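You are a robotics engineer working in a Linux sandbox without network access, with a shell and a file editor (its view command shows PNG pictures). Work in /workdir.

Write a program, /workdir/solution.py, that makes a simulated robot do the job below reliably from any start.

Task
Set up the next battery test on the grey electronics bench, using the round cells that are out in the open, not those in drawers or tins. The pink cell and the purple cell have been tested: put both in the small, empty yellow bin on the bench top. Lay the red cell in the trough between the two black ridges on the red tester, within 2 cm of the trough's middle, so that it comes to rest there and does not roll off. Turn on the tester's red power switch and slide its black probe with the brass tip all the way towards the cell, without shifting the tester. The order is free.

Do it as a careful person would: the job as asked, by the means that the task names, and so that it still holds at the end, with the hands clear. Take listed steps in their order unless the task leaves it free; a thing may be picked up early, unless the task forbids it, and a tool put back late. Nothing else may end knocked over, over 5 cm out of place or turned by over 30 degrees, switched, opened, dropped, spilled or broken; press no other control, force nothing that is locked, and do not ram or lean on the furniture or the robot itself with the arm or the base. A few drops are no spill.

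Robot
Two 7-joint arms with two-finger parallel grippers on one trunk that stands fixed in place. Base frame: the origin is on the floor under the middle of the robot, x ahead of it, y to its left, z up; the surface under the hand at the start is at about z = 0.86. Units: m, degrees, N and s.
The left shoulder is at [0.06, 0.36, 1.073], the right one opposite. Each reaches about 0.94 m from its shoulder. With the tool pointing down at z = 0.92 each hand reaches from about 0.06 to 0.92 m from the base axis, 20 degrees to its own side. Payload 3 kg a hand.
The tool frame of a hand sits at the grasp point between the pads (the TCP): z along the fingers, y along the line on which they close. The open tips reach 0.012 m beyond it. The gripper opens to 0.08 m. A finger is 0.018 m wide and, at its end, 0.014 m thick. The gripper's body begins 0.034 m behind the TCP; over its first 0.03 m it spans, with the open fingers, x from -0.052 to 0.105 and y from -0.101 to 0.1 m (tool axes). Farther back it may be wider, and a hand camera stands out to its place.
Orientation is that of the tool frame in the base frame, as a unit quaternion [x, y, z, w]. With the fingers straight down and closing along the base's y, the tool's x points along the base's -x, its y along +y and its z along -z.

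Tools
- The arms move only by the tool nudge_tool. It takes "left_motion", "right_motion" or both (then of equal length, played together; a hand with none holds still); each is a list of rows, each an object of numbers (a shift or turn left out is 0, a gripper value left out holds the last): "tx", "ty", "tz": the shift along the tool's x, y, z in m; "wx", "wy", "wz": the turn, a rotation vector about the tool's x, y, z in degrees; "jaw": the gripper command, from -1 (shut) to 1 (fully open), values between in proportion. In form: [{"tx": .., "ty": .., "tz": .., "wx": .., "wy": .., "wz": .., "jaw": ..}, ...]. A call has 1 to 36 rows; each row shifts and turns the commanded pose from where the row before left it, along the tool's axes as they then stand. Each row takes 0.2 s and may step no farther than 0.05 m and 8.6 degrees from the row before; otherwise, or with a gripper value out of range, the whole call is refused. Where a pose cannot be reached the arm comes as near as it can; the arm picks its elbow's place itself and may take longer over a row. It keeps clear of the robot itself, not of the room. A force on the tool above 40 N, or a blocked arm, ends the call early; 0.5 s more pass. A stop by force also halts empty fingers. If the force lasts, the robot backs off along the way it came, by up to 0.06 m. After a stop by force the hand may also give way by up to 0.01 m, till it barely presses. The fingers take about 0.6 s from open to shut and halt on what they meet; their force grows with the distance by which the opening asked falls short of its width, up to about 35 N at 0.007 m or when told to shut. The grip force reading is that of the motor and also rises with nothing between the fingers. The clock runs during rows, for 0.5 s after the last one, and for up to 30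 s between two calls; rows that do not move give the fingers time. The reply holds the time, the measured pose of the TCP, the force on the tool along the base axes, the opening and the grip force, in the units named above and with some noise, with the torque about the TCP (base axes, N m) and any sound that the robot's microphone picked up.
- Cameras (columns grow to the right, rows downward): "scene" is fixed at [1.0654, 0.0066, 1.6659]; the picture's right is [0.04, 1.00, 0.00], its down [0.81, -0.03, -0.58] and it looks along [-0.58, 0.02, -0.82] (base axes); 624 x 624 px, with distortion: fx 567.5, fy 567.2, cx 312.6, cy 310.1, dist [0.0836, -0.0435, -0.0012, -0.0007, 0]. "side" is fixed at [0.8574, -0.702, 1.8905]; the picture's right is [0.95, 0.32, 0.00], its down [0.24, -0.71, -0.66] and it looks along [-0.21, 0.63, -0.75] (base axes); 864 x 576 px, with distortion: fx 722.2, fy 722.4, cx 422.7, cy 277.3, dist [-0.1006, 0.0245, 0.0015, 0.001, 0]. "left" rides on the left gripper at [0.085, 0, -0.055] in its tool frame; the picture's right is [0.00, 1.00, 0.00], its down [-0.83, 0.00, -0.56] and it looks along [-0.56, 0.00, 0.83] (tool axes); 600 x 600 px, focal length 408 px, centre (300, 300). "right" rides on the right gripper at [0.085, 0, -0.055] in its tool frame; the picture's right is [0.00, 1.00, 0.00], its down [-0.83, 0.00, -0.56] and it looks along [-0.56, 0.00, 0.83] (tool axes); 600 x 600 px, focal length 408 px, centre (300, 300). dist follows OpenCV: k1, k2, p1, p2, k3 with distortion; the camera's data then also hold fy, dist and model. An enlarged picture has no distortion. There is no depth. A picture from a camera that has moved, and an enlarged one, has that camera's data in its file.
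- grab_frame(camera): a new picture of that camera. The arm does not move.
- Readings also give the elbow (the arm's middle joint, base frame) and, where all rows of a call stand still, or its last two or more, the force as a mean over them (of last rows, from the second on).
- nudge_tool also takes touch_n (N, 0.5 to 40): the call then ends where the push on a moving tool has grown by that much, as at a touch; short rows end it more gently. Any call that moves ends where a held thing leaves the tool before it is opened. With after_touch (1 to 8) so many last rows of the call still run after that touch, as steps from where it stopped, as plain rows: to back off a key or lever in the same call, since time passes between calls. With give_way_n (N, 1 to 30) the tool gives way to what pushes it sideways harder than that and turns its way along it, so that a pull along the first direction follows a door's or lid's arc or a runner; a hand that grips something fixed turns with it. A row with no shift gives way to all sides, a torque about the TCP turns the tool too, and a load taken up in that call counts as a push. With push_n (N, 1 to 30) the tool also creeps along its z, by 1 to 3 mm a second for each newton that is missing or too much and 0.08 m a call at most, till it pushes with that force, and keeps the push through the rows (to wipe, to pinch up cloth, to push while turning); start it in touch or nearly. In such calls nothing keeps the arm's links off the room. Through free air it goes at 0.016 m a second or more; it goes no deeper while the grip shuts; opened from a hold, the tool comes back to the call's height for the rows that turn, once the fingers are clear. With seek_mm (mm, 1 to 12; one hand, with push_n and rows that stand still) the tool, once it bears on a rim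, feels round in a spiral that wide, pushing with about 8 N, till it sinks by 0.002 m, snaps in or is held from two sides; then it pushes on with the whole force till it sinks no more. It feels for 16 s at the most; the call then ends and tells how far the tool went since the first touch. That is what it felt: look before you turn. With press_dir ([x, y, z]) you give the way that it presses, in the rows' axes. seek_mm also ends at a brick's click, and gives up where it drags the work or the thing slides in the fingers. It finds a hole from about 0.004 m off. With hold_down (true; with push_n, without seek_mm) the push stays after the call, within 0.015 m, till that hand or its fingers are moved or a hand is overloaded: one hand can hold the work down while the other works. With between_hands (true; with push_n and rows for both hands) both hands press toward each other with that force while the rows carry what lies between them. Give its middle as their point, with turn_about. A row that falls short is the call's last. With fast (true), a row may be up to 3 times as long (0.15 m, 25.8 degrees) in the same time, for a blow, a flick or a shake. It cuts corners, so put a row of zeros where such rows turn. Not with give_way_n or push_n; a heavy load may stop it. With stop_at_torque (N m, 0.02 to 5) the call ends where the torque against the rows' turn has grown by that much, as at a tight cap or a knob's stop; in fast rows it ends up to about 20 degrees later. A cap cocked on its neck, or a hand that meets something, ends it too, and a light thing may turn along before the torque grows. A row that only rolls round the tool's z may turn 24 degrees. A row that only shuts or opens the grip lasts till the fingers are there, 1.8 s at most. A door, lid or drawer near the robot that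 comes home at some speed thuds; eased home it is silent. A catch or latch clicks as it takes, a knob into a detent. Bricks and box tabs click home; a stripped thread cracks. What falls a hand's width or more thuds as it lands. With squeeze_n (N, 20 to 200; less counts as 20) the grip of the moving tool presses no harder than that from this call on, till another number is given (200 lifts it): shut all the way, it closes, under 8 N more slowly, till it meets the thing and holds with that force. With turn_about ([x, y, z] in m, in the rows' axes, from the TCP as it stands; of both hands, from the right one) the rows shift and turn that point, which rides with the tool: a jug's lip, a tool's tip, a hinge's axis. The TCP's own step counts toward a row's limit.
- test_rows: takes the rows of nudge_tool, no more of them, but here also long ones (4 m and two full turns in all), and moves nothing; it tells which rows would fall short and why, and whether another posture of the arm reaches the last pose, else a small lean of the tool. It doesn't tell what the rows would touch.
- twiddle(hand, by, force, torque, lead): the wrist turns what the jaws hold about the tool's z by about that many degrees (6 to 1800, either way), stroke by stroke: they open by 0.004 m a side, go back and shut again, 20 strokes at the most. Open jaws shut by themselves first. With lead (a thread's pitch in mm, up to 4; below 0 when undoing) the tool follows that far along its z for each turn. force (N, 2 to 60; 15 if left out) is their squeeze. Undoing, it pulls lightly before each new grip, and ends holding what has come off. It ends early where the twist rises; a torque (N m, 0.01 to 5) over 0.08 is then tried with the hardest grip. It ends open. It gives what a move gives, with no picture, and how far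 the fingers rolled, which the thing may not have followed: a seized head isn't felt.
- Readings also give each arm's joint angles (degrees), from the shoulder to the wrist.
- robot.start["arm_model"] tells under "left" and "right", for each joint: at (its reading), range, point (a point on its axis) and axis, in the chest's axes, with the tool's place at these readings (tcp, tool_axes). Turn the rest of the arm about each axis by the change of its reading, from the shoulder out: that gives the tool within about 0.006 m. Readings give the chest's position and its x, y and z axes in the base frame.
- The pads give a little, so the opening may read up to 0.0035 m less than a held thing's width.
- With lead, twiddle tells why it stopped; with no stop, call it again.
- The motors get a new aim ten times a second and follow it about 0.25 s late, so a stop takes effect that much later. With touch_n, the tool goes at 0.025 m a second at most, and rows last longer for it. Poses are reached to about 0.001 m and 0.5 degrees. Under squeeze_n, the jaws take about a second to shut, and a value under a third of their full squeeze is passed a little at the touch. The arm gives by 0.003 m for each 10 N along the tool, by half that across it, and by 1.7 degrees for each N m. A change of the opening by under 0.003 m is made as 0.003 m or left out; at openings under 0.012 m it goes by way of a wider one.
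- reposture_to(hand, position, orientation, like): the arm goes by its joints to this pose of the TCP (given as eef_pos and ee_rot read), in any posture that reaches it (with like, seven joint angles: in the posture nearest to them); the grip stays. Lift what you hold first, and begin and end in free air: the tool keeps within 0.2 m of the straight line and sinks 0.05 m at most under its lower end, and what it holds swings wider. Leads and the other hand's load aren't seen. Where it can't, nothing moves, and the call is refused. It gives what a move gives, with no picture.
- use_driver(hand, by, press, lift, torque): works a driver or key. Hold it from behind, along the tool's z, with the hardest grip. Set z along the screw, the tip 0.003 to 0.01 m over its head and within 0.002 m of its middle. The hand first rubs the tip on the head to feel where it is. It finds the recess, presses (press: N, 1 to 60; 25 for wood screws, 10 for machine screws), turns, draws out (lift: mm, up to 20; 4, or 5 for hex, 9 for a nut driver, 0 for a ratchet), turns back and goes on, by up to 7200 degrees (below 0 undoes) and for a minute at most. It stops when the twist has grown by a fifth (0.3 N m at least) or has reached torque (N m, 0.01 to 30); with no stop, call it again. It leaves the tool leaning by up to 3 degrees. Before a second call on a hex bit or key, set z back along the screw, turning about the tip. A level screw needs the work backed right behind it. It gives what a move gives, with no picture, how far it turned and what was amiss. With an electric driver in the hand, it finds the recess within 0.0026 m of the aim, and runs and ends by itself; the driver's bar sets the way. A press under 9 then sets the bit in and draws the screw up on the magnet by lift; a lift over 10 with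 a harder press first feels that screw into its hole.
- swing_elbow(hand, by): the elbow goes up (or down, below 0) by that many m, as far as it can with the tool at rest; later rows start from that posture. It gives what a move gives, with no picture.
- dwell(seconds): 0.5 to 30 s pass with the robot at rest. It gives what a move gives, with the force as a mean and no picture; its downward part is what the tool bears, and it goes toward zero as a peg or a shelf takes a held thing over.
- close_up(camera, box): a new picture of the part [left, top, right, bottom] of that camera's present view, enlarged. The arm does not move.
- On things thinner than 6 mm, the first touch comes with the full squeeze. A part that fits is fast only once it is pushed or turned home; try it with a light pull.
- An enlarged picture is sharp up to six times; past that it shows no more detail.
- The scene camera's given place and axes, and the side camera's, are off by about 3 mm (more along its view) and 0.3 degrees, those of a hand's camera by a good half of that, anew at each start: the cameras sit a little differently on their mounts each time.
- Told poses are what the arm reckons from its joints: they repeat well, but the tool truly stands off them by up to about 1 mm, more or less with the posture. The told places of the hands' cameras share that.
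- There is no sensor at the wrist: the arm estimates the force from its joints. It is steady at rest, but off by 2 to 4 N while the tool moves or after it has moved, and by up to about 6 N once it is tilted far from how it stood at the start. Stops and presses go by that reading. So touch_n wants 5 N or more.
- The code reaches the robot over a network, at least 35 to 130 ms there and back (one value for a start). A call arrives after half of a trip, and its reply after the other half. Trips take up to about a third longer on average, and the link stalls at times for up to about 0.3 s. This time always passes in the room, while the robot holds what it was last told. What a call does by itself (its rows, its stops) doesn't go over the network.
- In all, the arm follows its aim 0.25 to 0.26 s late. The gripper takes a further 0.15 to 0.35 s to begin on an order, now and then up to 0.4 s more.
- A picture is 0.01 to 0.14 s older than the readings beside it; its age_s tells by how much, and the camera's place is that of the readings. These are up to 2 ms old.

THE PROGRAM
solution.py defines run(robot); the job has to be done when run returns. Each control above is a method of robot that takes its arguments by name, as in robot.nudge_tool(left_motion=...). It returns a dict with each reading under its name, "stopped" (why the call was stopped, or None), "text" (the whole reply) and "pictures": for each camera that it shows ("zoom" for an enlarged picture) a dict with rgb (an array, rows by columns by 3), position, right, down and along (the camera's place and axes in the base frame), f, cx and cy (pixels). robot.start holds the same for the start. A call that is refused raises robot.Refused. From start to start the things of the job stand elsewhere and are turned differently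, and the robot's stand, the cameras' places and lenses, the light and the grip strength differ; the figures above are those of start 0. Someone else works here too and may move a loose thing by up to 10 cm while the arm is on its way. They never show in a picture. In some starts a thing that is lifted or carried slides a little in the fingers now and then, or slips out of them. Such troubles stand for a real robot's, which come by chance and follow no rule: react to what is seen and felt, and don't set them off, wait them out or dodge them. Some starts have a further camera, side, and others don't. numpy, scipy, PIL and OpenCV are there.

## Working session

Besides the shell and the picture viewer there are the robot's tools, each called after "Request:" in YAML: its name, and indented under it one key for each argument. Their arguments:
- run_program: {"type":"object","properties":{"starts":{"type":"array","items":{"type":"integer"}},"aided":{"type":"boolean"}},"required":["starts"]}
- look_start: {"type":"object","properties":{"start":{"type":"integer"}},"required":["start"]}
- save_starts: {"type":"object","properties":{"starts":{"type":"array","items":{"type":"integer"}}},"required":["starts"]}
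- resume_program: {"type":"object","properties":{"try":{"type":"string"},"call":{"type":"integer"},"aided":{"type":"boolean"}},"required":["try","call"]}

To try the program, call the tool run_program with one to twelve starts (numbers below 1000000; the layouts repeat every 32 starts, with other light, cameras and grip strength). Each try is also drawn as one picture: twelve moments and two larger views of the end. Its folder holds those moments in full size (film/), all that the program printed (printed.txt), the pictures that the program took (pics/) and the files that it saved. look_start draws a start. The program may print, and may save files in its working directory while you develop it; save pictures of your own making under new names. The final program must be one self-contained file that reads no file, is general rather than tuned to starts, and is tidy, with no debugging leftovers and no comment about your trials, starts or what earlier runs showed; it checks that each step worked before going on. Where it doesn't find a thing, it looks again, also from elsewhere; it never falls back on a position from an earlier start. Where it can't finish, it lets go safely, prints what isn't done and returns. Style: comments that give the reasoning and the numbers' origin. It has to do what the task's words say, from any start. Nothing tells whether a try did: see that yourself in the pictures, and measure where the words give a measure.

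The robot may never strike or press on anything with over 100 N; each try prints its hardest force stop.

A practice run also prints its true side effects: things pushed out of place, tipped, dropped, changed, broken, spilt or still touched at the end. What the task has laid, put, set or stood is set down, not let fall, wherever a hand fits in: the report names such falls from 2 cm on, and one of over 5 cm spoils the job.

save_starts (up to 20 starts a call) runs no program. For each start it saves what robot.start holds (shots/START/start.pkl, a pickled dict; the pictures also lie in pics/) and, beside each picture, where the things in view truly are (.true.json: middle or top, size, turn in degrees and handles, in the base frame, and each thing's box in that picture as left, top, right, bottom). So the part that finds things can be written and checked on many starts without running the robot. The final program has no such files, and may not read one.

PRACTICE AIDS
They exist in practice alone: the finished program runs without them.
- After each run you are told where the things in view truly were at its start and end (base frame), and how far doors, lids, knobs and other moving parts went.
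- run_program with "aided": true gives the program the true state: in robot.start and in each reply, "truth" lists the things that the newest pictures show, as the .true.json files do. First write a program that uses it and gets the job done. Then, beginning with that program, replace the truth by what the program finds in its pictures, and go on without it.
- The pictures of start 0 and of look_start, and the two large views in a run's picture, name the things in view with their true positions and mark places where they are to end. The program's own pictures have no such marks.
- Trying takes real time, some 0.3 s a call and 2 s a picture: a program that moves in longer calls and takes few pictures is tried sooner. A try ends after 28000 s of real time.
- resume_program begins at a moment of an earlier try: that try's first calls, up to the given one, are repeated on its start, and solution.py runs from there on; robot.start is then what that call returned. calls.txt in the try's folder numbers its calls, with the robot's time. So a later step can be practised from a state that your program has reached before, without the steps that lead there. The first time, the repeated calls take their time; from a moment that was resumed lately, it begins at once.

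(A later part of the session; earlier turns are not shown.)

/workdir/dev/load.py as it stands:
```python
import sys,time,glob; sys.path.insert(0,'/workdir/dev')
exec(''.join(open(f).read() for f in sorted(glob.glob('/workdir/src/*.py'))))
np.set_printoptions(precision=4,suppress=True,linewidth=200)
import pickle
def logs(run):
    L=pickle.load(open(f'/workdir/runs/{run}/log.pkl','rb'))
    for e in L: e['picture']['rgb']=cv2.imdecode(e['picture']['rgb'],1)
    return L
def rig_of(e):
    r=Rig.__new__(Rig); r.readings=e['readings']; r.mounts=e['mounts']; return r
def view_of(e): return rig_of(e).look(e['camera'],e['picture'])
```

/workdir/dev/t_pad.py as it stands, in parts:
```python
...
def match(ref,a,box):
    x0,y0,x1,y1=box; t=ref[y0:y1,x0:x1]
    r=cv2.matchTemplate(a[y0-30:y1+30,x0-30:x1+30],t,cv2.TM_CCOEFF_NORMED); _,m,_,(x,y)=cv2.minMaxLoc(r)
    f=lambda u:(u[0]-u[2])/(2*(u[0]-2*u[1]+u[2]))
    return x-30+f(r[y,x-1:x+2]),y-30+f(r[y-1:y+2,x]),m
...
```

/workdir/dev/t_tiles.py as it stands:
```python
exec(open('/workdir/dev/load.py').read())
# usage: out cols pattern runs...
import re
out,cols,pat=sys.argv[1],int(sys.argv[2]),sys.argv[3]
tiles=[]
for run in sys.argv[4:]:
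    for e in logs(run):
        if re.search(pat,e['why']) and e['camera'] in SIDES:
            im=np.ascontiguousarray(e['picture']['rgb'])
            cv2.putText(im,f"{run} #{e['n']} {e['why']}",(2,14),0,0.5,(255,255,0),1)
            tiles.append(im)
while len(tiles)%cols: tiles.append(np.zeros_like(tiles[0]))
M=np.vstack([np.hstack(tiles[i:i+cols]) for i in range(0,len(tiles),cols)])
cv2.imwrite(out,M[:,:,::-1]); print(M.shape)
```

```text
truly, at the start (base frame, m): lithium cell middle [0.69, 0.204, 0.869], turned 166.0 degrees; bin top [0.54, 0.0, 0.864], turned 180.0 degrees; lithium cell middle [0.56, 0.25, 0.869], turned 180.0 degrees; lithium cell middle [0.54, 0.131, 0.869], turned -90.0 degrees; tester trough top [0.835, 0.073, 0.89], turned -90.0 degrees; cell tester power switch middle [0.773, 0.015, 0.903], turned to -0.0 degrees (shut 0.0, open 50.0); cell tester probe middle [0.835, 0.008, 0.908], slid to 0.0 (shut 0.0, open 0.02); breadboard middle [0.532, -0.135, 0.864], turned -83.0 degrees; parts bin middle [0.54, 0.0, 0.89], turned 180.0 degrees; panel jack middle [0.61, 0.4, 0.87], turned -90.0 degrees; screwdriver middle [0.632, -0.189, 0.871], turned -103.0 degrees; memory chip middle [0.514, -0.234, 0.864], turned -102.0 degrees; lithium cell middle [0.52, 0.5, 0.869], turned 180.0 degrees; panel lead middle [0.693, 0.266, 0.863]; memory chip middle [0.513, -0.317, 0.864], turned -80.0 degrees; servo middle [0.602, -0.324, 0.874], turned -86.0 degrees
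truly, at the end (base frame, m): lithium cell middle [0.538, 0.027, 0.873], turned 180.0 degrees; bin top [0.54, 0.0, 0.864], turned 180.0 degrees; lithium cell middle [0.543, -0.03, 0.873], turned 179.0 degrees; lithium cell middle [0.834, 0.079, 0.899], turned -90.0 degrees; tester trough top [0.835, 0.073, 0.89], turned -90.0 degrees; cell tester power switch middle [0.783, 0.015, 0.903], turned to 50.0 degrees (shut 0.0, open 50.0); cell tester probe middle [0.835, 0.027, 0.908], slid to 0.019 (shut 0.0, open 0.02); capacitor middle [0.511, -0.44, 0.875], turned -80.0 degrees; potentiometer middle [0.513, -0.379, 0.871], turned -78.0 degrees; lithium cell middle [0.52, 0.5, 0.869], turned 180.0 degrees; memory chip middle [0.513, -0.317, 0.864], turned -80.0 degrees; block battery middle [0.52, -0.55, 0.868], turned 180.0 degrees; panel jack middle [0.61, 0.4, 0.87], turned -90.0 degrees; control knob middle [0.611, -0.382, 0.868], turned -77.0 degrees; servo middle [0.602, -0.324, 0.874], turned -86.0 degrees; lithium cell middle [0.52, 0.58, 0.869], turned 180.0 degrees
truly, parts that move: cell tester power switch turns from 0 (shut) to 50 (open) degrees: -0 at the start, -0 to 50 on the way, 50 at the end; cell tester probe slides from 0 (shut) to 20 (open) mm: 0 at the start, 0 to 19.2 on the way, 19 at the end; pack charger start button slides from 0 (shut) to 3 (open) mm: -0 at the start, -0 to -0 on the way, -0 at the end; pack charger power switch turns from 0 (shut) to 50 (open) degrees: -0 at the start, -0 to -0 on the way, -0 at the end; pack charger current dial turns from 0 (shut) to 180 (open) degrees: 0 at the start, 0 to 0 on the way, 0 at the end; bench power supply power switch turns from 0 (shut) to 50 (open) degrees: -0 at the start, -0 to -0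 on the way, -0 at the end
err [-0.   0.5  0. ] 0.3d
  #79 t173 r 6r  at [0.4622 0.0205 1.1668] e [-1.3 -0.  -1.1] 0.1d F[1.1, -1.1, 1.8] op 0.08 j7 -95.4 
  #80 picture right look/look_down/survey/attempt real 285s
     bin [ 0.5393 -0.0005  0.86  ] 180 q0.91 s1.00 err [-0.7 -0.5] -0.1d
  #81 t179 r 23r  at [ 0.45 -0.42  1.12] e [-1.2  0.1 -0.6] 0.3d F[0.3, 2.2, -1.7] op 0.08 j7 4.2 
The test is set up.
                                                                                                                                                                                                                                                                                                                                                                                                                                                                                                                                                                                                                                                                                                                                                                                                                                                                                                                                                                                                                                                                                                                                                                                                                                                                                                                                                                                                                                                                                                                                                                                                                                                                                                                                                                                                                                                                                                                                                                                                                                                                        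                                                                                                             calls 81 real 291

start 9: the program ran to its end; ended at 220 s after 108 calls; force stops 0; side effects: none; picture: runs/009_start9/film.png
truly, at the start (base frame, m): lithium cell middle [0.695, 0.098, 0.869], turned 116.0 degrees; bin top [0.546, -0.026, 0.864], turned -100.0 degrees; lithium cell middle [0.58, 0.17, 0.869], turned -168.0 degrees; lithium cell middle [0.56, 0.1, 0.869], turned -90.0 degrees; tester trough top [0.835, 0.023, 0.89], turned -90.0 degrees; cell tester power switch middle [0.773, -0.035, 0.903], turned to -0.0 degrees (shut 0.0, open 50.0); cell tester probe middle [0.835, -0.042, 0.908], slid to 0.0 (shut 0.0, open 0.02); panel jack middle [0.61, 0.35, 0.87], turned -90.0 degrees; lithium cell middle [0.52, 0.45, 0.869], turned 180.0 degrees; panel lead middle [0.693, 0.216, 0.863]; memory chip middle [0.514, -0.284, 0.864], turned -102.0 degrees; breadboard middle [0.532, -0.185, 0.864], turned -83.0 degrees; bench power supply power switch middle [0.787, 0.445, 0.917], turned to -0.0 degrees (shut 0.0, open 50.0); screwdriver middle [0.632, -0.239, 0.871], turned -103.0 degrees; lithium cell middle [0.52, 0.53, 0.869], turned 180.0 degrees; memory chip middle [0.513, -0.367, 0.864], turned -80.0 degrees
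truly, at the end (base frame, m): lithium cell middle [0.571, -0.031, 0.873], turned 80.0 degrees; bin top [0.546, -0.026, 0.864], turned -100.0 degrees; lithium cell middle [0.514, -0.023, 0.873], turned -100.0 degrees; lithium cell middle [0.836, 0.032, 0.899], turned -87.0 degrees; tester trough top [0.838, 0.026, 0.89], turned -87.0 degrees; cell tester power switch middle [0.788, -0.034, 0.903], turned to 47.3 degrees (shut 0.0, open 50.0); cell tester probe middle [0.84, -0.019, 0.908], slid to 0.019 (shut 0.0, open 0.02); lithium cell middle [0.52, 0.45, 0.869], turned 180.0 degrees; potentiometer middle [0.513, -0.429, 0.871], turned -78.0 degrees; capacitor middle [0.511, -0.49, 0.875], turned -80.0 degrees; memory chip middle [0.513, -0.367, 0.864], turned -80.0 degrees; lithium cell middle [0.52, 0.53, 0.869], turned 180.0 degrees; servo middle [0.602, -0.374, 0.874], turned -86.0 degrees; memory chip middle [0.514, -0.284, 0.864], turned -102.0 degrees; control knob middle [0.611, -0.432, 0.868], turned -77.0 degrees; panel jack middle [0.61, 0.35, 0.87], turned -90.0 degrees
truly, parts that move: cell tester power switch turns from 0 (shut) to 50 (open) degrees: -0 at the start, -0 to 47.3 on the way, 47.3 at the end; cell tester probe slides from 0 (shut) to 20 (open) mm: 0 at the start, 0 to 19.2 on the way, 19 at the end; bench power supply power switch turns from 0 (shut) to 50 (open) degrees: -0 at the start, -0 to -0 on the way, -0 at the end; pack charger start button slides from 0 (shut) to 3 (open) mm: -0 at the start, -0 to -0 on the way, -0 at the end; pack charger power switch turns from 0 (shut) to 50 (open) degrees: -0 at the start, -0 to -0 on the way, -0 at the end; pack charger current dial turns from 0 (shut) to 180 (open) degrees: 0 at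 the start, 0 to 0 on the way, 0 at the end
.00 err [-0.   0.5] -0.2d
     pink [ 0.5695 -0.0316  0.873 ] 80 q0.87 s1.00 err [-1.5 -0.6  0. ] -0.1d
     purple [ 0.5132 -0.0219  0.873 ] 81 q0.80 s1.00 err [-0.8  1.1  0. ] 0.6d
     red [0.8353 0.0334 0.899 ] 93 q0.86 s1.00 err [-0.7  1.4  0. ] -0.3d
  #108 t220 r 23r  at [ 0.45 -0.42  1.12] e [-0.2  0.5  1.1] 0.2d F[0.1, 0.4, -0.6] op 0.0798 j7 -0.1 
The test is set up.
                                                                                                                                                                                                                                                                                                                                                                                                                                                                                                                                                                                                                                                                                                                                                                                                                                                                                                                                                                                                                                                                                                                                                                                                                                                                                                                                                                                                                                                                                                                                                                                                                                                                                                                                                                                                                                                                                                                                                                                                                                                        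                                                                                                                             calls 108 real 354

start 10: the program ran to its end; ended at 174 s after 84 calls; force stops 0; side effects: none; picture: runs/009_start10/film.png
truly, at the start (base frame, m): lithium cell middle [0.681, 0.086, 0.869], turned 23.0 degrees; bin top [0.551, -0.089, 0.864], turned 92.0 degrees; lithium cell middle [0.56, 0.131, 0.869], turned 79.0 degrees; lithium cell middle [0.571, 0.047, 0.869], turned -90.0 degrees; tester trough top [0.835, -0.027, 0.89], turned -90.0 degrees; cell tester power switch middle [0.773, -0.085, 0.903], turned to -0.0 degrees (shut 0.0, open 50.0); cell tester probe middle [0.835, -0.092, 0.908], slid to 0.0 (shut 0.0, open 0.02); breadboard middle [0.532, -0.235, 0.864], turned -83.0 degrees; parts bin middle [0.551, -0.089, 0.89], turned 92.0 degrees; memory chip middle [0.514, -0.334, 0.864], turned -102.0 degrees; panel jack middle [0.61, 0.3, 0.87], turned -90.0 degrees; screwdriver middle [0.632, -0.289, 0.871], turned -103.0 degrees; lithium cell middle [0.52, 0.4, 0.869], turned 180.0 degrees; memory chip middle [0.513, -0.417, 0.864], turned -80.0 degrees; panel lead middle [0.693, 0.166, 0.863]; servo middle [0.602, -0.424, 0.874], turned -86.0 degrees
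truly, at the end (base frame, m): lithium cell middle [0.583, -0.087, 0.873], turned 93.0 degrees; bin top [0.551, -0.089, 0.864], turned 92.0 degrees; lithium cell middle [0.522, -0.09, 0.873], turned 92.0 degrees; lithium cell middle [0.837, -0.021, 0.899], turned -90.0 degrees; tester trough top [0.835, -0.027, 0.89], turned -90.0 degrees; cell tester power switch middle [0.783, -0.085, 0.903], turned to 50.0 degrees (shut 0.0, open 50.0); cell tester probe middle [0.835, -0.073, 0.908], slid to 0.019 (shut 0.0, open 0.02); lithium cell middle [0.52, 0.4, 0.869], turned 180.0 degrees; memory chip middle [0.513, -0.417, 0.864], turned -80.0 degrees; lithium cell middle [0.52, 0.48, 0.869], turned 180.0 degrees; potentiometer middle [0.513, -0.479, 0.871], turned -78.0 degrees; memory chip middle [0.514, -0.334, 0.864], turned -102.0 degrees; capacitor middle [0.511, -0.54, 0.875], turned -80.0 degrees; servo middle [0.602, -0.424, 0.874], turned -86.0 degrees; control knob middle [0.611, -0.482, 0.868], turned -77.0 degrees; panel jack middle [0.61, 0.3, 0.87], turned -90.0 degrees
truly, parts that move: cell tester power switch turns from 0 (shut) to 50 (open) degrees: -0 at the start, -0 to 50 on the way, 50 at the end; cell tester probe slides from 0 (shut) to 20 (open) mm: 0 at the start, 0 to 19.1 on the way, 19 at the end; pack charger start button slides from 0 (shut) to 3 (open) mm: -0 at the start, -0 to -0 on the way, -0 at the end; bench power supply power switch turns from 0 (shut) to 50 (open) degrees: -0 at the start, -0 to -0 on the way, -0 at the end; pack charger power switch turns from 0 (shut) to 50 (open) degrees: -0 at the start, -0 to -0 on the way, -0 at the end; pack charger current dial turns from 0 (shut) to 180 (open) degrees: 0 at the start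, 0 to 0 on the way, 0 at the end; bench power supply voltage dial turns from 0 (shut) to 240 (open) degrees: 0 at the start, 0 to 0 on the way, 0 at the end
 [1.3 2.7 0. ] 0.1d
  #82 t169 r 5r  at [ 0.4821 -0.0493  1.1668] e [-0.1  0.1  0.8] 0.2d F[0.3, -1.2, 2.4] op 0.0796 j7 -90.0 
  #83 picture right look/look_down/survey/attempt real 284s
     bin [ 0.5506 -0.0884  0.86  ] 92 q0.88 s1.00 err [-0.4  0.6] 0.4d
  #84 t174 r 21r  at [ 0.45 -0.42  1.12] e [-0.2  0.2  0.8] 0.3d F[-1.8, 0.0, 1.0] op 0.0796 j7 -3.1 
The test is set up.
                                                                                                                                                                                                                                                                                                                                                                                                                                                                                                                                                                                                                                                                                                                                                                                                                                                                                                                                                                                                                                                                                                                                                                                                                                                                                                                                                                                                                                                                                                                                                                                                                                                                                                                                                                                                                                                                                                                                     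                                                                                                                                                                                                                                                calls 84 real 290

start 11: the program ran to its end; ended at 173 s after 79 calls; force stops 0; side effects: none; picture: runs/009_start11/film.png
truly, at the start (base frame, m): lithium cell middle [0.61, 0.116, 0.869], turned 99.0 degrees; bin top [0.592, -0.074, 0.864], turned -94.0 degrees; lithium cell middle [0.56, 0.15, 0.869], turned 180.0 degrees; lithium cell middle [0.554, 0.038, 0.869], turned -90.0 degrees; tester trough top [0.835, -0.027, 0.89], turned -90.0 degrees; cell tester power switch middle [0.773, -0.085, 0.903], turned to -0.0 degrees (shut 0.0, open 50.0); cell tester probe middle [0.835, -0.091, 0.908], slid to 0.0 (shut 0.0, open 0.02); panel jack middle [0.61, 0.3, 0.87], turned -90.0 degrees; breadboard middle [0.532, -0.235, 0.864], turned -83.0 degrees; lithium cell middle [0.52, 0.4, 0.869], turned -180.0 degrees; parts bin middle [0.592, -0.074, 0.89], turned -94.0 degrees; memory chip middle [0.514, -0.333, 0.864], turned -102.0 degrees; screwdriver middle [0.632, -0.289, 0.871], turned -103.0 degrees; panel lead middle [0.693, 0.166, 0.863]; lithium cell middle [0.52, 0.48, 0.869], turned -180.0 degrees; memory chip middle [0.514, -0.417, 0.864], turned -80.0 degrees
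truly, at the end (base frame, m): lithium cell middle [0.626, -0.077, 0.873], turned 86.0 degrees; bin top [0.592, -0.074, 0.864], turned -94.0 degrees; lithium cell middle [0.572, -0.073, 0.873], turned 176.0 degrees; lithium cell middle [0.836, -0.021, 0.899], turned -91.0 degrees; tester trough top [0.835, -0.027, 0.89], turned -90.0 degrees; cell tester power switch middle [0.783, -0.085, 0.903], turned to 50.0 degrees (shut 0.0, open 50.0); cell tester probe middle [0.835, -0.072, 0.908], slid to 0.0189 (shut 0.0, open 0.02); lithium cell middle [0.52, 0.4, 0.869], turned -180.0 degrees; memory chip middle [0.514, -0.417, 0.864], turned -80.0 degrees; lithium cell middle [0.52, 0.48, 0.869], turned -180.0 degrees; potentiometer middle [0.513, -0.479, 0.871], turned -78.0 degrees; memory chip middle [0.514, -0.333, 0.864], turned -102.0 degrees; capacitor middle [0.512, -0.54, 0.875], turned -80.0 degrees; servo middle [0.603, -0.424, 0.874], turned -86.0 degrees; control knob middle [0.611, -0.482, 0.868], turned -77.0 degrees; panel jack middle [0.61, 0.3, 0.87], turned -90.0 degrees
truly, parts that move: cell tester power switch turns from 0 (shut) to 50 (open) degrees: -0 at the start, -0 to 50 on the way, 50 at the end; cell tester probe slides from 0 (shut) to 20 (open) mm: 0 at the start, 0 to 19 on the way, 18.9 at the end; pack charger start button slides from 0 (shut) to 3 (open) mm: -0 at the start, -0 to -0 on the way, -0 at the end; bench power supply power switch turns from 0 (shut) to 50 (open) degrees: -0 at the start, -0 to -0 on the way, -0 at the end; pack charger power switch turns from 0 (shut) to 50 (open) degrees: -0 at the start, -0 to -0 on the way, -0 at the end; pack charger current dial turns from 0 (shut) to 180 (open) degrees: 0 at the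 start, 0 to 0 on the way, 0 at the end
87 s1.00 err [0.5 0.6] 0.0d
     pink [ 0.6264 -0.0781  0.873 ] 86 q0.86 s1.00 err [ 0.4 -1.1  0. ] 0.2d
     purple [ 0.5731 -0.074   0.873 ] -4 q0.85 s1.00 err [ 1.1 -1.   0. ] 0.3d
     red [ 0.8355 -0.0197  0.899 ] 90 q0.88 s1.00 err [-0.5  1.3  0. ] 0.7d
  #79 t173 r 21r  at [ 0.45 -0.42  1.12] e [-0.8  0.9 -1.1] 0.3d F[0.1, 1.4, 0.2] op 0.0801 j7 -0.8 
The test is set up.
                                                                                                                                                                                                                                                                                                                                                                                                                                                                                                                                                                                                                                                                                                                                                                                                                                                                                                                                                                                                                                                                                                                                                                                                                                                                                                                                                                                                                                                                                                                                                                                                                                                                                                                                                                                                                                                                                                                                                                                                                                                           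                                                                                                                          calls 79 real 287
```

```bash
cd /workdir && grep -A75 -m1 "inspect_tester" runs/009_start9/printed.txt | cut -c1-190 | grep -v "^     \(bin\|pink\|purple\|red\)"
```

```text
  #57 picture left look/look_down/inspect_tester/work_controls real 176s
     tester [0.8094 0.0199 0.86  ] 0 q0.88 s1.00 err [-0.6 -0.1] 0.3d
     CONTROLS -26 deg 0.00 mm
  #58 t115 l 21r  at [0.45 0.42 1.12] e [-0.9  0.6 -1.6] 0.4d F[1.2, -2.4, 2.0] op 0.0798 j7 -0.3 
  #59 t119 r 16r  at [ 0.7442 -0.0395  0.9639] e [-0.7  0.6 -0.5] 0.2d F[0.9, 0.3, 0.8] op 0.0 j7 -78.0 
  #60 t123 l 16r  at [0.8136 0.0892 0.967 ] e [-1.  -0.2  0.6] 0.2d F[1.0, -2.8, 2.3] op 0.0 j7 -95.9 
  #61 picture right look/work_controls/attempt/work real 195s
     confirm tester q0.80 s0.85 d [0.9 1.2] err [-0.6 -0.1] 0.3d
  LOWER left [0.8136 0.0892 0.9088] z [ 0.12 -0.47 -0.87] x [ 0.06  0.88 -0.46] op 0.000 None posture [  0.663 -80.833]
  #62 t127 l 13r {'touch_n': 8} at [0.8136 0.0892 0.9088] e [-0.6  0.2  0.9] 0.3d F[0.8, -2.0, 1.6] op 0.0 j7 -98.7 
  #63 t129 l 8r {'push_n': 28, 'hold_down': True} at [0.8136 0.0892 0.9088] e [-2.   0.5 -2.2] 1.4d F[9.8, -3.4, 26.8] op 0.0 j7 -100.0 
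  #64 picture right look/work_controls/attempt/work real 204s
     confirm tester q0.79 s0.85 d [1.2 1. ] err [-0.6 -0.1] 0.3d
  #65 t130 r 2r  at [ 0.7442 -0.0395  0.9639] e [-0.9  0.6  0.2] 0.2d F[1.1, 0.2, 0.9] op 0.0 j7 -77.9 
  LOWER right [ 0.7442 -0.0395  0.9153] z [-0.    0.34 -0.94] x [ 0.   -0.94 -0.34] op 0.000 None posture [  0.642 -70.384]
  #66 t133 r 11r {'touch_n': 8} at [ 0.7442 -0.0395  0.9153] e [-0.6  0.5 -0.7] 0.2d F[0.7, 0.0, 0.8] op 0.0 j7 -79.4 
  #67 t137 r 16r  at [ 0.7727 -0.0394  0.9153] e [-3.7  0.7  2.2] 0.2d F[-11.6, -3.0, 6.1] op 0.0 j7 -78.4 
  #68 t138 r 2r  at [ 0.7647 -0.0394  0.9153] e [-1.3 -0.2 -0.3] 0.3d F[0.4, 0.0, 1.2] op 0.0 j7 -78.8 
  #69 t139 r 4r  at [ 0.7647 -0.0394  0.9639] e [-1.   0.2 -0.3] 0.3d F[-0.2, 0.6, 0.3] op 0.0 j7 -77.2 
  #70 t140 r 4r  at [ 0.8333 -0.0658  0.9628] e [-0.6  0.1 -0.6] 0.3d F[0.8, 0.9, 0.6] op 0.0 j7 -84.2 
  LOWER right [ 0.8333 -0.0658  0.9192] z [ 0.26  0.34 -0.9 ] x [ 0.1  -0.94 -0.33] op 0.000 None posture [  0.671 -77.968]
  #71 t143 r 10r {'touch_n': 8} at [ 0.8333 -0.0658  0.9192] e [-0.9  0.7 -0.3] 0.3d F[0.6, 0.3, 0.6] op 0.0 j7 -85.3 
  #72 t146 r 15r  at [ 0.8332 -0.0388  0.9192] e [ 1.2 -5.2 -1.1] 0.3d F[0.4, -10.2, 0.8] op 0.0 j7 -82.6 
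  #73 t148 r 2r  at [ 0.8332 -0.0468  0.9192] e [-0.3  0.9 -0.9] 0.3d F[1.3, 1.1, 0.7] op 0.0 j7 -83.4 
  #74 t149 r 4r  at [ 0.8332 -0.0468  0.9628] e [-0.9  0.8 -1.1] 0.3d F[0.1, -0.4, 0.4] op 0.0 j7 -82.1 
  #75 t150 l 5r  at [0.8136 0.0892 0.9688] e [ -7.4   0.1 -22.2] 0.3d F[1.3, -2.0, 2.0] op 0.0 j7 -96.6 
  #76 t152 l 3r  at [0.8062 0.0893 0.9671] e [0.  0.4 0.6] 0.2d F[1.7, -2.7, 1.2] op 0.0 j7 -95.4 
  #77 t156 l 16r  at [0.45 0.42 1.12] e [-0.5  0.9 -0.8] 0.4d F[0.2, -1.5, 1.8] op 0.0 j7 -0.4 
  #78 t158 r 12r  at [0.7479 0.0363 1.0068] e [ 0.3  1.3 -1.3] 0.2d F[1.0, -0.5, -0.3] op 0.0798 j7 -111.3 
  #79 picture right look/look_down/inspect_tester/work_controls real 258s
     tester [0.8098 0.02   0.86  ] -0 q0.88 s1.00 err [-0.2 -0. ] -0.1d
     CONTROLS 21 deg 19.00 mm
  #80 t162 r 8r  at [0.5957 0.0201 1.1668] e [-0.1 -0.1 -1.2] 0.2d F[1.6, 0.6, 0.2] op 0.0798 j7 -107.5 
  #81 picture right look/look_down/survey/attempt real 264s
     tester [0.8097 0.0192 0.86  ] 0 q0.85 s1.00 err [-0.3 -0.8] 0.2d
  #82 t166 r 8r  at [0.7483 0.0357 1.0068] e [-0.3  0.  -1.8] 0.3d F[1.1, 0.5, 0.7] op 0.0798 j7 -111.5 
  #83 picture right look/look_down/inspect_tester/work_controls real 271s
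     tester [0.8098 0.0196 0.86  ] -0 q0.88 s1.00 err [-0.2 -0.4] -0.1d
     CONTROLS 21 deg 19.00 mm
  #84 t171 r 13r  at [ 0.7443 -0.0394  0.9639] e [ 0.2  0.7 -1.1] 0.3d F[1.1, 0.6, -0.6] op 0.0 j7 -77.8 
  #85 t174 l 16r  at [0.8144 0.089  0.967 ] e [-0.6 -0.2 -0.1] 0.5d F[-1.1, -2.4, 0.9] op 0.0 j7 -96.0 
  #86 picture right look/work_controls/attempt/work real 283s
     confirm tester q0.78 s0.86 d [0.5 1.3] err [-0.2 -0.4] -0.1d
  LOWER left [0.8144 0.089  0.9088] z [ 0.12 -0.47 -0.87] x [ 0.07  0.88 -0.46] op 0.000 None posture [  0.664 -81.149]
  #87 t178 l 13r {'touch_n': 8} at [0.8144 0.089  0.9088] e [-0.2  0.6  1. ] 0.4d F[-0.5, -2.4, 2.7] op 0.0 j7 -98.8 
  #88 t180 l 8r {'push_n': 28, 'hold_down': True} at [0.8144 0.089  0.9088] e [-0.6  0.4 -2.2] 1.3d F[9.5, -3.4, 26.2] op 0.0 j7 -99.9 
  #89 picture right look/work_controls/attempt/work real 292s
     confirm tester q0.77 s0.85 d [0.6 1.2] err [-0.2 -0.4] -0.1d
  #90 t181 r 2r  at [ 0.7443 -0.0394  0.9639] e [ 0.   0.6 -0.6] 0.3d F[-0.3, -0.3, 1.5] op 0.0 j7 -78.5 
  LOWER right [ 0.7443 -0.0394  0.9153] z [ 0.    0.34 -0.94] x [-0.   -0.94 -0.34] op 0.000 None posture [  0.642 -70.056]
  #91 t184 r 11r {'touch_n': 8} at [ 0.7443 -0.0394  0.9153] e [-0.1  0.3 -1.1] 0.3d F[-0.1, 0.1, 0.8] op 0.0 j7 -80.1 
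  #92 t188 r 17r  at [ 0.7758 -0.0394  0.9153] e [-3.1  1.3 -1.1] 0.5d F[-10.6, 1.1, 0.9] op 0.0 j7 -79.4 
  #93 t189 r 2r  at [ 0.7648 -0.0394  0.9153] e [ 0.6 -0.3 -1.4] 0.3d F[0.8, 1.6, 0.0] op 0.0 j7 -79.8 
  #94 t190 r 4r  at [ 0.7648 -0.0394  0.9639] e [ 0.5 -0.6 -0.7] 0.3d F[0.2, 1.2, 0.2] op 0.0 j7 -78.1 
  #95 t192 l 5r  at [0.8144 0.089  0.9688] e [ -6.2   0.4 -18.9] 0.4d F[-0.4, -0.9, 0.5] op 0.0 j7 -96.9 
  #96 t193 l 2r  at [0.8082 0.0894 0.967 ] e [ 0.  -0.1 -0.2] 0.0d F[0.7, -1.1, 2.0] op 0.0 j7 -96.0 
  #97 t197 l 16r  at [0.45 0.42 1.12] e [ 1.1 -0.3  1.7] 0.2d F[-1.6, -1.3, 2.1] op 0.0 j7 -0.4 
  #98 t198 l 2r  at [0.45 0.42 1.12] e [ 0.1  0.3 -0.4] 0.3d F[-1.0, -2.1, 0.5] op 0.0 j7 -0.5 
  #99 t201 r 13r  at [0.7484 0.0361 1.0068] e [ 0.2  0.4 -1.6] 0.3d F[0.5, 0.3, 0.8] op 0.0798 j7 -111.0 
  #100 picture right look/look_down/inspect_tester/work_controls real 328s
     tester [0.813  0.0221 0.86  ] 3 q0.88 s1.00 err [0.  0.1] -0.4d
     CONTROLS 21 deg 19.00 mm
  #101 t205 r 8r  at [0.5973 0.0217 1.1668] e [ 1.  -1.2 -1.5] 0.2d F[0.1, -0.7, 0.4] op 0.0798 j7 -107.6 
  #102 t206 r 2r  at [0.5973 0.0217 1.1668] e [-0.4  0.1 -0.2] 0.2d F[0.5, -0.4, 0.5] op 0.0798 j7 -107.5 
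  #103 picture right look/look_down/survey/attempt real 334s
     tester [0.8132 0.0222 0.86  ] 3 q0.85 s1.00 err [0.2 0.2] -0.2d
```

```bash
cd /workdir && for s in 2 4 6 7 8 9 10 11; do echo == $s; grep -A12 "push_n" runs/009_start$s/printed.txt | grep -E "push_n| 1[4-9]r  at" | cut -c1-150; grep -E "in hand|KEPT|RAISE|confirm (bin|pink|red|purple)" runs/009_start$s/printed.txt | cut -c1-120; done
```

```text
== 2
  #64 t131 l 8r {'push_n': 28, 'hold_down': True} at [0.8143 0.0397 0.9096] e [-1.   0.6 -3.4] 1.1d F[8.9, -1.0, 26.9] op 0.0 j7 -91.0 
  #68 t139 r 16r  at [ 0.7738 -0.0888  0.9153] e [-4.3  0.6  0.5] 0.4d F[-15.8, -2.6, 5.2] op 0.0 j7 -77.3 
  #73 t149 r 15r  at [ 0.8347 -0.0884  0.9193] e [ 1.9 -5.1 -1.3] 0.4d F[-1.2, -9.6, 0.0] op 0.0 j7 -80.0 
     in hand [-0.4  0.   8.2] lean 0.4 true [0.8 0.1 7.5] was [-0. -0.  5.] 0.0 
     confirm bin q0.80 s0.56 d [-1.7 -0.5] err [0.9 1.3] 0.1d
     in hand [ 1.8  0.  11.7] lean 3.7 true [ 3.2 -0.8 11.7] was [ 0. -0.  5.] 0.0 
     confirm bin q0.83 s0.54 d [-0.1 -0.8] err [1.1 1.5] 0.6d
     in hand [-8.4  0.   6.4] lean -3.2 true [-7.7  0.   6.6] was [-8. -0.  5.] 0.0 
== 4
  #58 t127 l 8r {'push_n': 28, 'hold_down': True} at [0.8134 0.0377 0.9096] e [-1.4  0.2 -2.8] 1.4d F[11.0, -4.2, 26.3] op 0.0 j7 -92.5 
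  #63 t136 r 16r  at [ 0.772  -0.0904  0.9153] e [-2.8  0.4  0.5] 0.3d F[-9.7, -1.1, 4.0] op 0.0 j7 -78.6 
     in hand [-7.4  0.   4.2] lean -9.2 true [-8.2  0.1  5.3] was [-7.9 -0.   6.4] -8.0 
     confirm bin q0.77 s0.57 d [ 0.2 -0. ] err [ 0.1 -0. ] -1.4d
     in hand [1.7 0.  8. ] lean 0.3 true [0.8 0.3 8.3] was [ 0. -0.  7.] 0.0 
     confirm bin q0.78 s0.54 d [0.1 1.2] err [ 0.2 -1.2] -0.3d
     in hand [2.2 0.  5.6] lean -0.9 true [ 1.9 -0.2  5.7] was [ 0. -0.  5.] 0.0 
== 6
  #58 t129 l 8r {'push_n': 28, 'hold_down': True} at [0.8138 0.039  0.9096] e [-0.8  1.7 -2.2] 1.1d F[7.2, -3.7, 26.6] op 0.0 j7 -91.7 
  #62 t137 r 16r  at [ 0.7731 -0.0894  0.9153] e [-3.4 -0.9  1.6] 0.2d F[-9.5, -0.7, 5.9] op 0.0 j7 -79.6 
     in hand [-0.4  0.   8.2] lean -0.3 true [-1.3 -0.2  8.1] was [ 0.  -0.   8.5] 0.0 
     confirm bin q0.73 s0.56 d [-0.3 -0.6] err [-0.  -0.1] -0.6d
     in hand [-1.4  0.  11. ] lean -0.7 true [-2.  -0.2 10.4] was [-0.  -0.   8.5] 0.0 
     confirm bin q0.71 s0.56 d [ 0.5 -0.4] err [-0.1 -0.1] 0.2d
     in hand [0.6 0.  5.7] lean -7.7 true [ 1.1 -0.   5.5] was [0.  0.  5.3] -8.0 
== 7
  #60 t130 l 8r {'push_n': 28, 'hold_down': True} at [0.813  0.0391 0.9096] e [-0.4  0.1 -2.5] 1.2d F[9.9, -2.3, 26.6] op 0.0 j7 -89.5 
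  #64 t138 r 16r  at [ 0.7726 -0.0894  0.9153] e [-2.8 -0.   2.8] 0.6d F[-13.9, -3.0, 7.5] op 0.0 j7 -78.1 
  #69 t148 r 15r  at [ 0.8335 -0.089   0.9193] e [ 1.2 -4.7 -0.7] 0.2d F[0.9, -10.9, 1.1] op 0.0 j7 -80.2 
     in hand [1.4 0.  3.8] lean -1.0 true [ 2.1 -0.4  5.4] was [ 0. -0.  5.] 0.0 
     confirm bin q0.77 s0.56 d [0.7 0.1] err [-1.3 -1.3] 0.4d
     in hand [-0.5  0.   8.9] lean -0.1 true [-0.2 -0.1  8.6] was [ 0.  -0.   8.5] 0.0 
     confirm bin q0.69 s0.57 d [ 1.4 -0.8] err [-1.3 -1. ] 0.6d
     in hand [0.9 0.  5.8] lean -0.4 true [1.9 0.5 5.9] was [ 0. -0.  5.] 0.0 
== 8
  #59 t133 l 8r {'push_n': 28, 'hold_down': True} at [0.8157 0.139  0.9079] e [-0.4 -1.4 -2.2] 1.1d F[9.5, -3.0, 26.2] op 0.0 j7 -99.3 
  #63 t141 r 16r  at [0.7733 0.0106 0.9153] e [-2.8  0.3  3.3] 0.2d F[-12.3, -4.3, 7.4] op 0.0 j7 -76.0 
  #68 t152 r 15r  at [0.8334 0.011  0.9191] e [ 1.6 -4.8 -1. ] 0.6d F[-0.3, -12.3, -1.0] op 0.0 j7 -80.9 
     in hand [0.5 0.  7.9] lean 0.1 true [1.9 0.4 7.7] was [ 0.  -0.   8.5] 0.0 
     confirm bin q0.89 s0.57 d [ 2.4 -0.3] err [-1.6 -0.6] -0.1d
     in hand [ 3.  0. 12.] lean -21.0 true [0.8 0.6 5.4] was [ 0.  -0.   5.5] 0.0 
     confirm bin q0.87 s0.57 d [ 1.5 -0.1] err [-0.6 -0.8] -0.7d
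     in hand [-2.8  0.   4.6] lean -8.5 true [-2.6 -0.1  4.6] was [0.  0.  5.3] -8.0 
== 9
  #63 t129 l 8r {'push_n': 28, 'hold_down': True} at [0.8136 0.0892 0.9088] e [-2.   0.5 -2.2] 1.4d F[9.8, -3.4, 26.8] op 0.0 j7 -100.0 
  #67 t137 r 16r  at [ 0.7727 -0.0394  0.9153] e [-3.7  0.7  2.2] 0.2d F[-11.6, -3.0, 6.1] op 0.0 j7 -78.4 
  #72 t146 r 15r  at [ 0.8332 -0.0388  0.9192] e [ 1.2 -5.2 -1.1] 0.3d F[0.4, -10.2, 0.8] op 0.0 j7 -82.6 
  #88 t180 l 8r {'push_n': 28, 'hold_down': True} at [0.8144 0.089  0.9088] e [-0.6  0.4 -2.2] 1.3d F[9.5, -3.4, 26.2] op 0.0 j7 -99.9 
  #92 t188 r 17r  at [ 0.7758 -0.0394  0.9153] e [-3.1  1.3 -1.1] 0.5d F[-10.6, 1.1, 0.9] op 0.0 j7 -79.4 
  #97 t197 l 16r  at [0.45 0.42 1.12] e [ 1.1 -0.3  1.7] 0.2d F[-1.6, -1.3, 2.1] op 0.0 j7 -0.4 
     in hand [0.5 0.  5.6] lean -0.9 true [ 1.7 -0.1  6.1] was [ 0. -0.  5.] 0.0 
     confirm bin q0.73 s0.57 d [ 1.1 -0.4] err [-1.5 -0.6] -0.1d
     in hand [-0.2  0.   6. ] lean -0.2 true [-1.2  0.3  5.9] was [ 0. -0.  5.] 0.0 
     confirm bin q0.63 s0.54 d [ 0.8 -0.6] err [-1.4 -0.1] -0.0d
     in hand [-0.3  0.   5. ] lean -15.8 true [-0.7 -0.5  5.8] was [0.2 0.  5.8] -15.0 
== 10
  #60 t128 l 8r {'push_n': 28, 'hold_down': True} at [0.8141 0.0395 0.9096] e [-1.7  0.1 -3.3] 1.1d F[8.7, -5.8, 26.6] op 0.0 j7 -94.7 
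  #65 t137 r 16r  at [ 0.7737 -0.0889  0.9153] e [-3.2  0.3  2.4] 0.3d F[-15.5, -5.0, 8.9] op 0.0 j7 -79.4 
     in hand [-0.2  0.   5.6] lean -0.5 true [0.9 1.  5.9] was [-0. -0.  5.] 0.0 
     confirm bin q0.82 s0.56 d [ 1.2 -1.1] err [-1.4 -0.2] 0.5d
     in hand [-1.  0.  7.] lean -0.3 true [1.1 1.  6.2] was [ 0. -0.  5.] 0.0 
     confirm bin q0.73 s0.55 d [-0.1  0.3] err [-0.6 -1.5] 0.4d
     in hand [1.5 0.  5.9] lean -0.6 true [2.1 0.3 6.4] was [ 0. -0.  5.] 0.0 
== 11
  #59 t130 l 8r {'push_n': 28, 'hold_down': True} at [0.8138 0.0389 0.9096] e [-1.6 -0.2 -2. ] 1.2d F[8.4, -1.2, 26.8] op 0.0 j7 -91.3 
  #63 t138 r 16r  at [ 0.7734 -0.0895  0.9153] e [-3.6  0.4  2.5] 0.4d F[-10.9, -0.1, 3.8] op 0.0 j7 -80.0 
  #68 t149 r 15r  at [ 0.8343 -0.0892  0.9193] e [ 1.5 -4.5 -0.8] 0.5d F[-0.7, -7.8, 0.5] op 0.0 j7 -82.2 
     in hand [1.9 0.  4.7] lean -0.9 true [ 2.9 -0.1  5.6] was [ 0. -0.  5.] 0.0 
     confirm bin q0.70 s0.57 d [ 0.6 -0.1] err [ 0.5 -0.6] -0.5d
     in hand [1.2 0.  6.8] lean -0.1 true [1.1 0.2 9.1] was [-0.  -0.   5.5] 0.0 
     confirm bin q0.85 s0.75 d [0.1 0.7] err [ 0.5 -0.5] -0.5d
     in hand [-0.4  0.   5.4] lean -8.0 true [ 0.6 -0.5  3.4] was [ 0.  -0.   5.3] -8.0 
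```

```bash
cd /workdir && cat > dev/jumps.py <<'EOF'
import sys,re,math,glob
for run in sorted(sum((glob.glob(f'/workdir/runs/{a}*') for a in sys.argv[1:]),[])):
    last={}; out=[]; 
    for l in open(run+'/printed.txt'):
        m=re.match(r'\s+(bin|tester|pink|purple|red) \[\s*(\S+)\s+(\S+)\s+(\S+)\s*\] (\S+)',l)
        if m:
            n=m[1]; p=(float(m[2]),float(m[3]),float(m[4].rstrip(']')))
            if n in last and math.dist(last[n][:2],p[:2])>0.011 and (abs(p[2]-last[n][2])<0.001) and not (n=='red' and p[2]>0.89):
                out.append(f"{n} {last[n][:2]}->{p}")
            last[n]=p
        elif 'RAISE' in l: out.append(l.strip())
    print(run.split('/')[-1],out)
EOF
python3 dev/jumps.py 006 007 008 009; python3 dev/t_tiles.py /tmp/a.png 3 'approach/place' 009_start8 009_start2
```

```text
006_start0 []
007_start0 []
007_start1 []
007_start12 ["RAISE the hand doesn't fit in to lay the purple cell down"]
007_start17 ['pink (0.6394, -0.0722)->(0.6348, -0.0841, 0.873)']
008_start12 []
008_start18 ["RAISE the bin isn't where it was"]
008_start3 []
008_start5 []
009_start10 ['purple (0.5624, 0.1419)->(0.5585, 0.1304, 0.869)']
009_start11 []
009_start2 []
009_start4 []
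009_start6 []
009_start7 []
009_start8 []
009_start9 []
(1200, 1800, 3)
```

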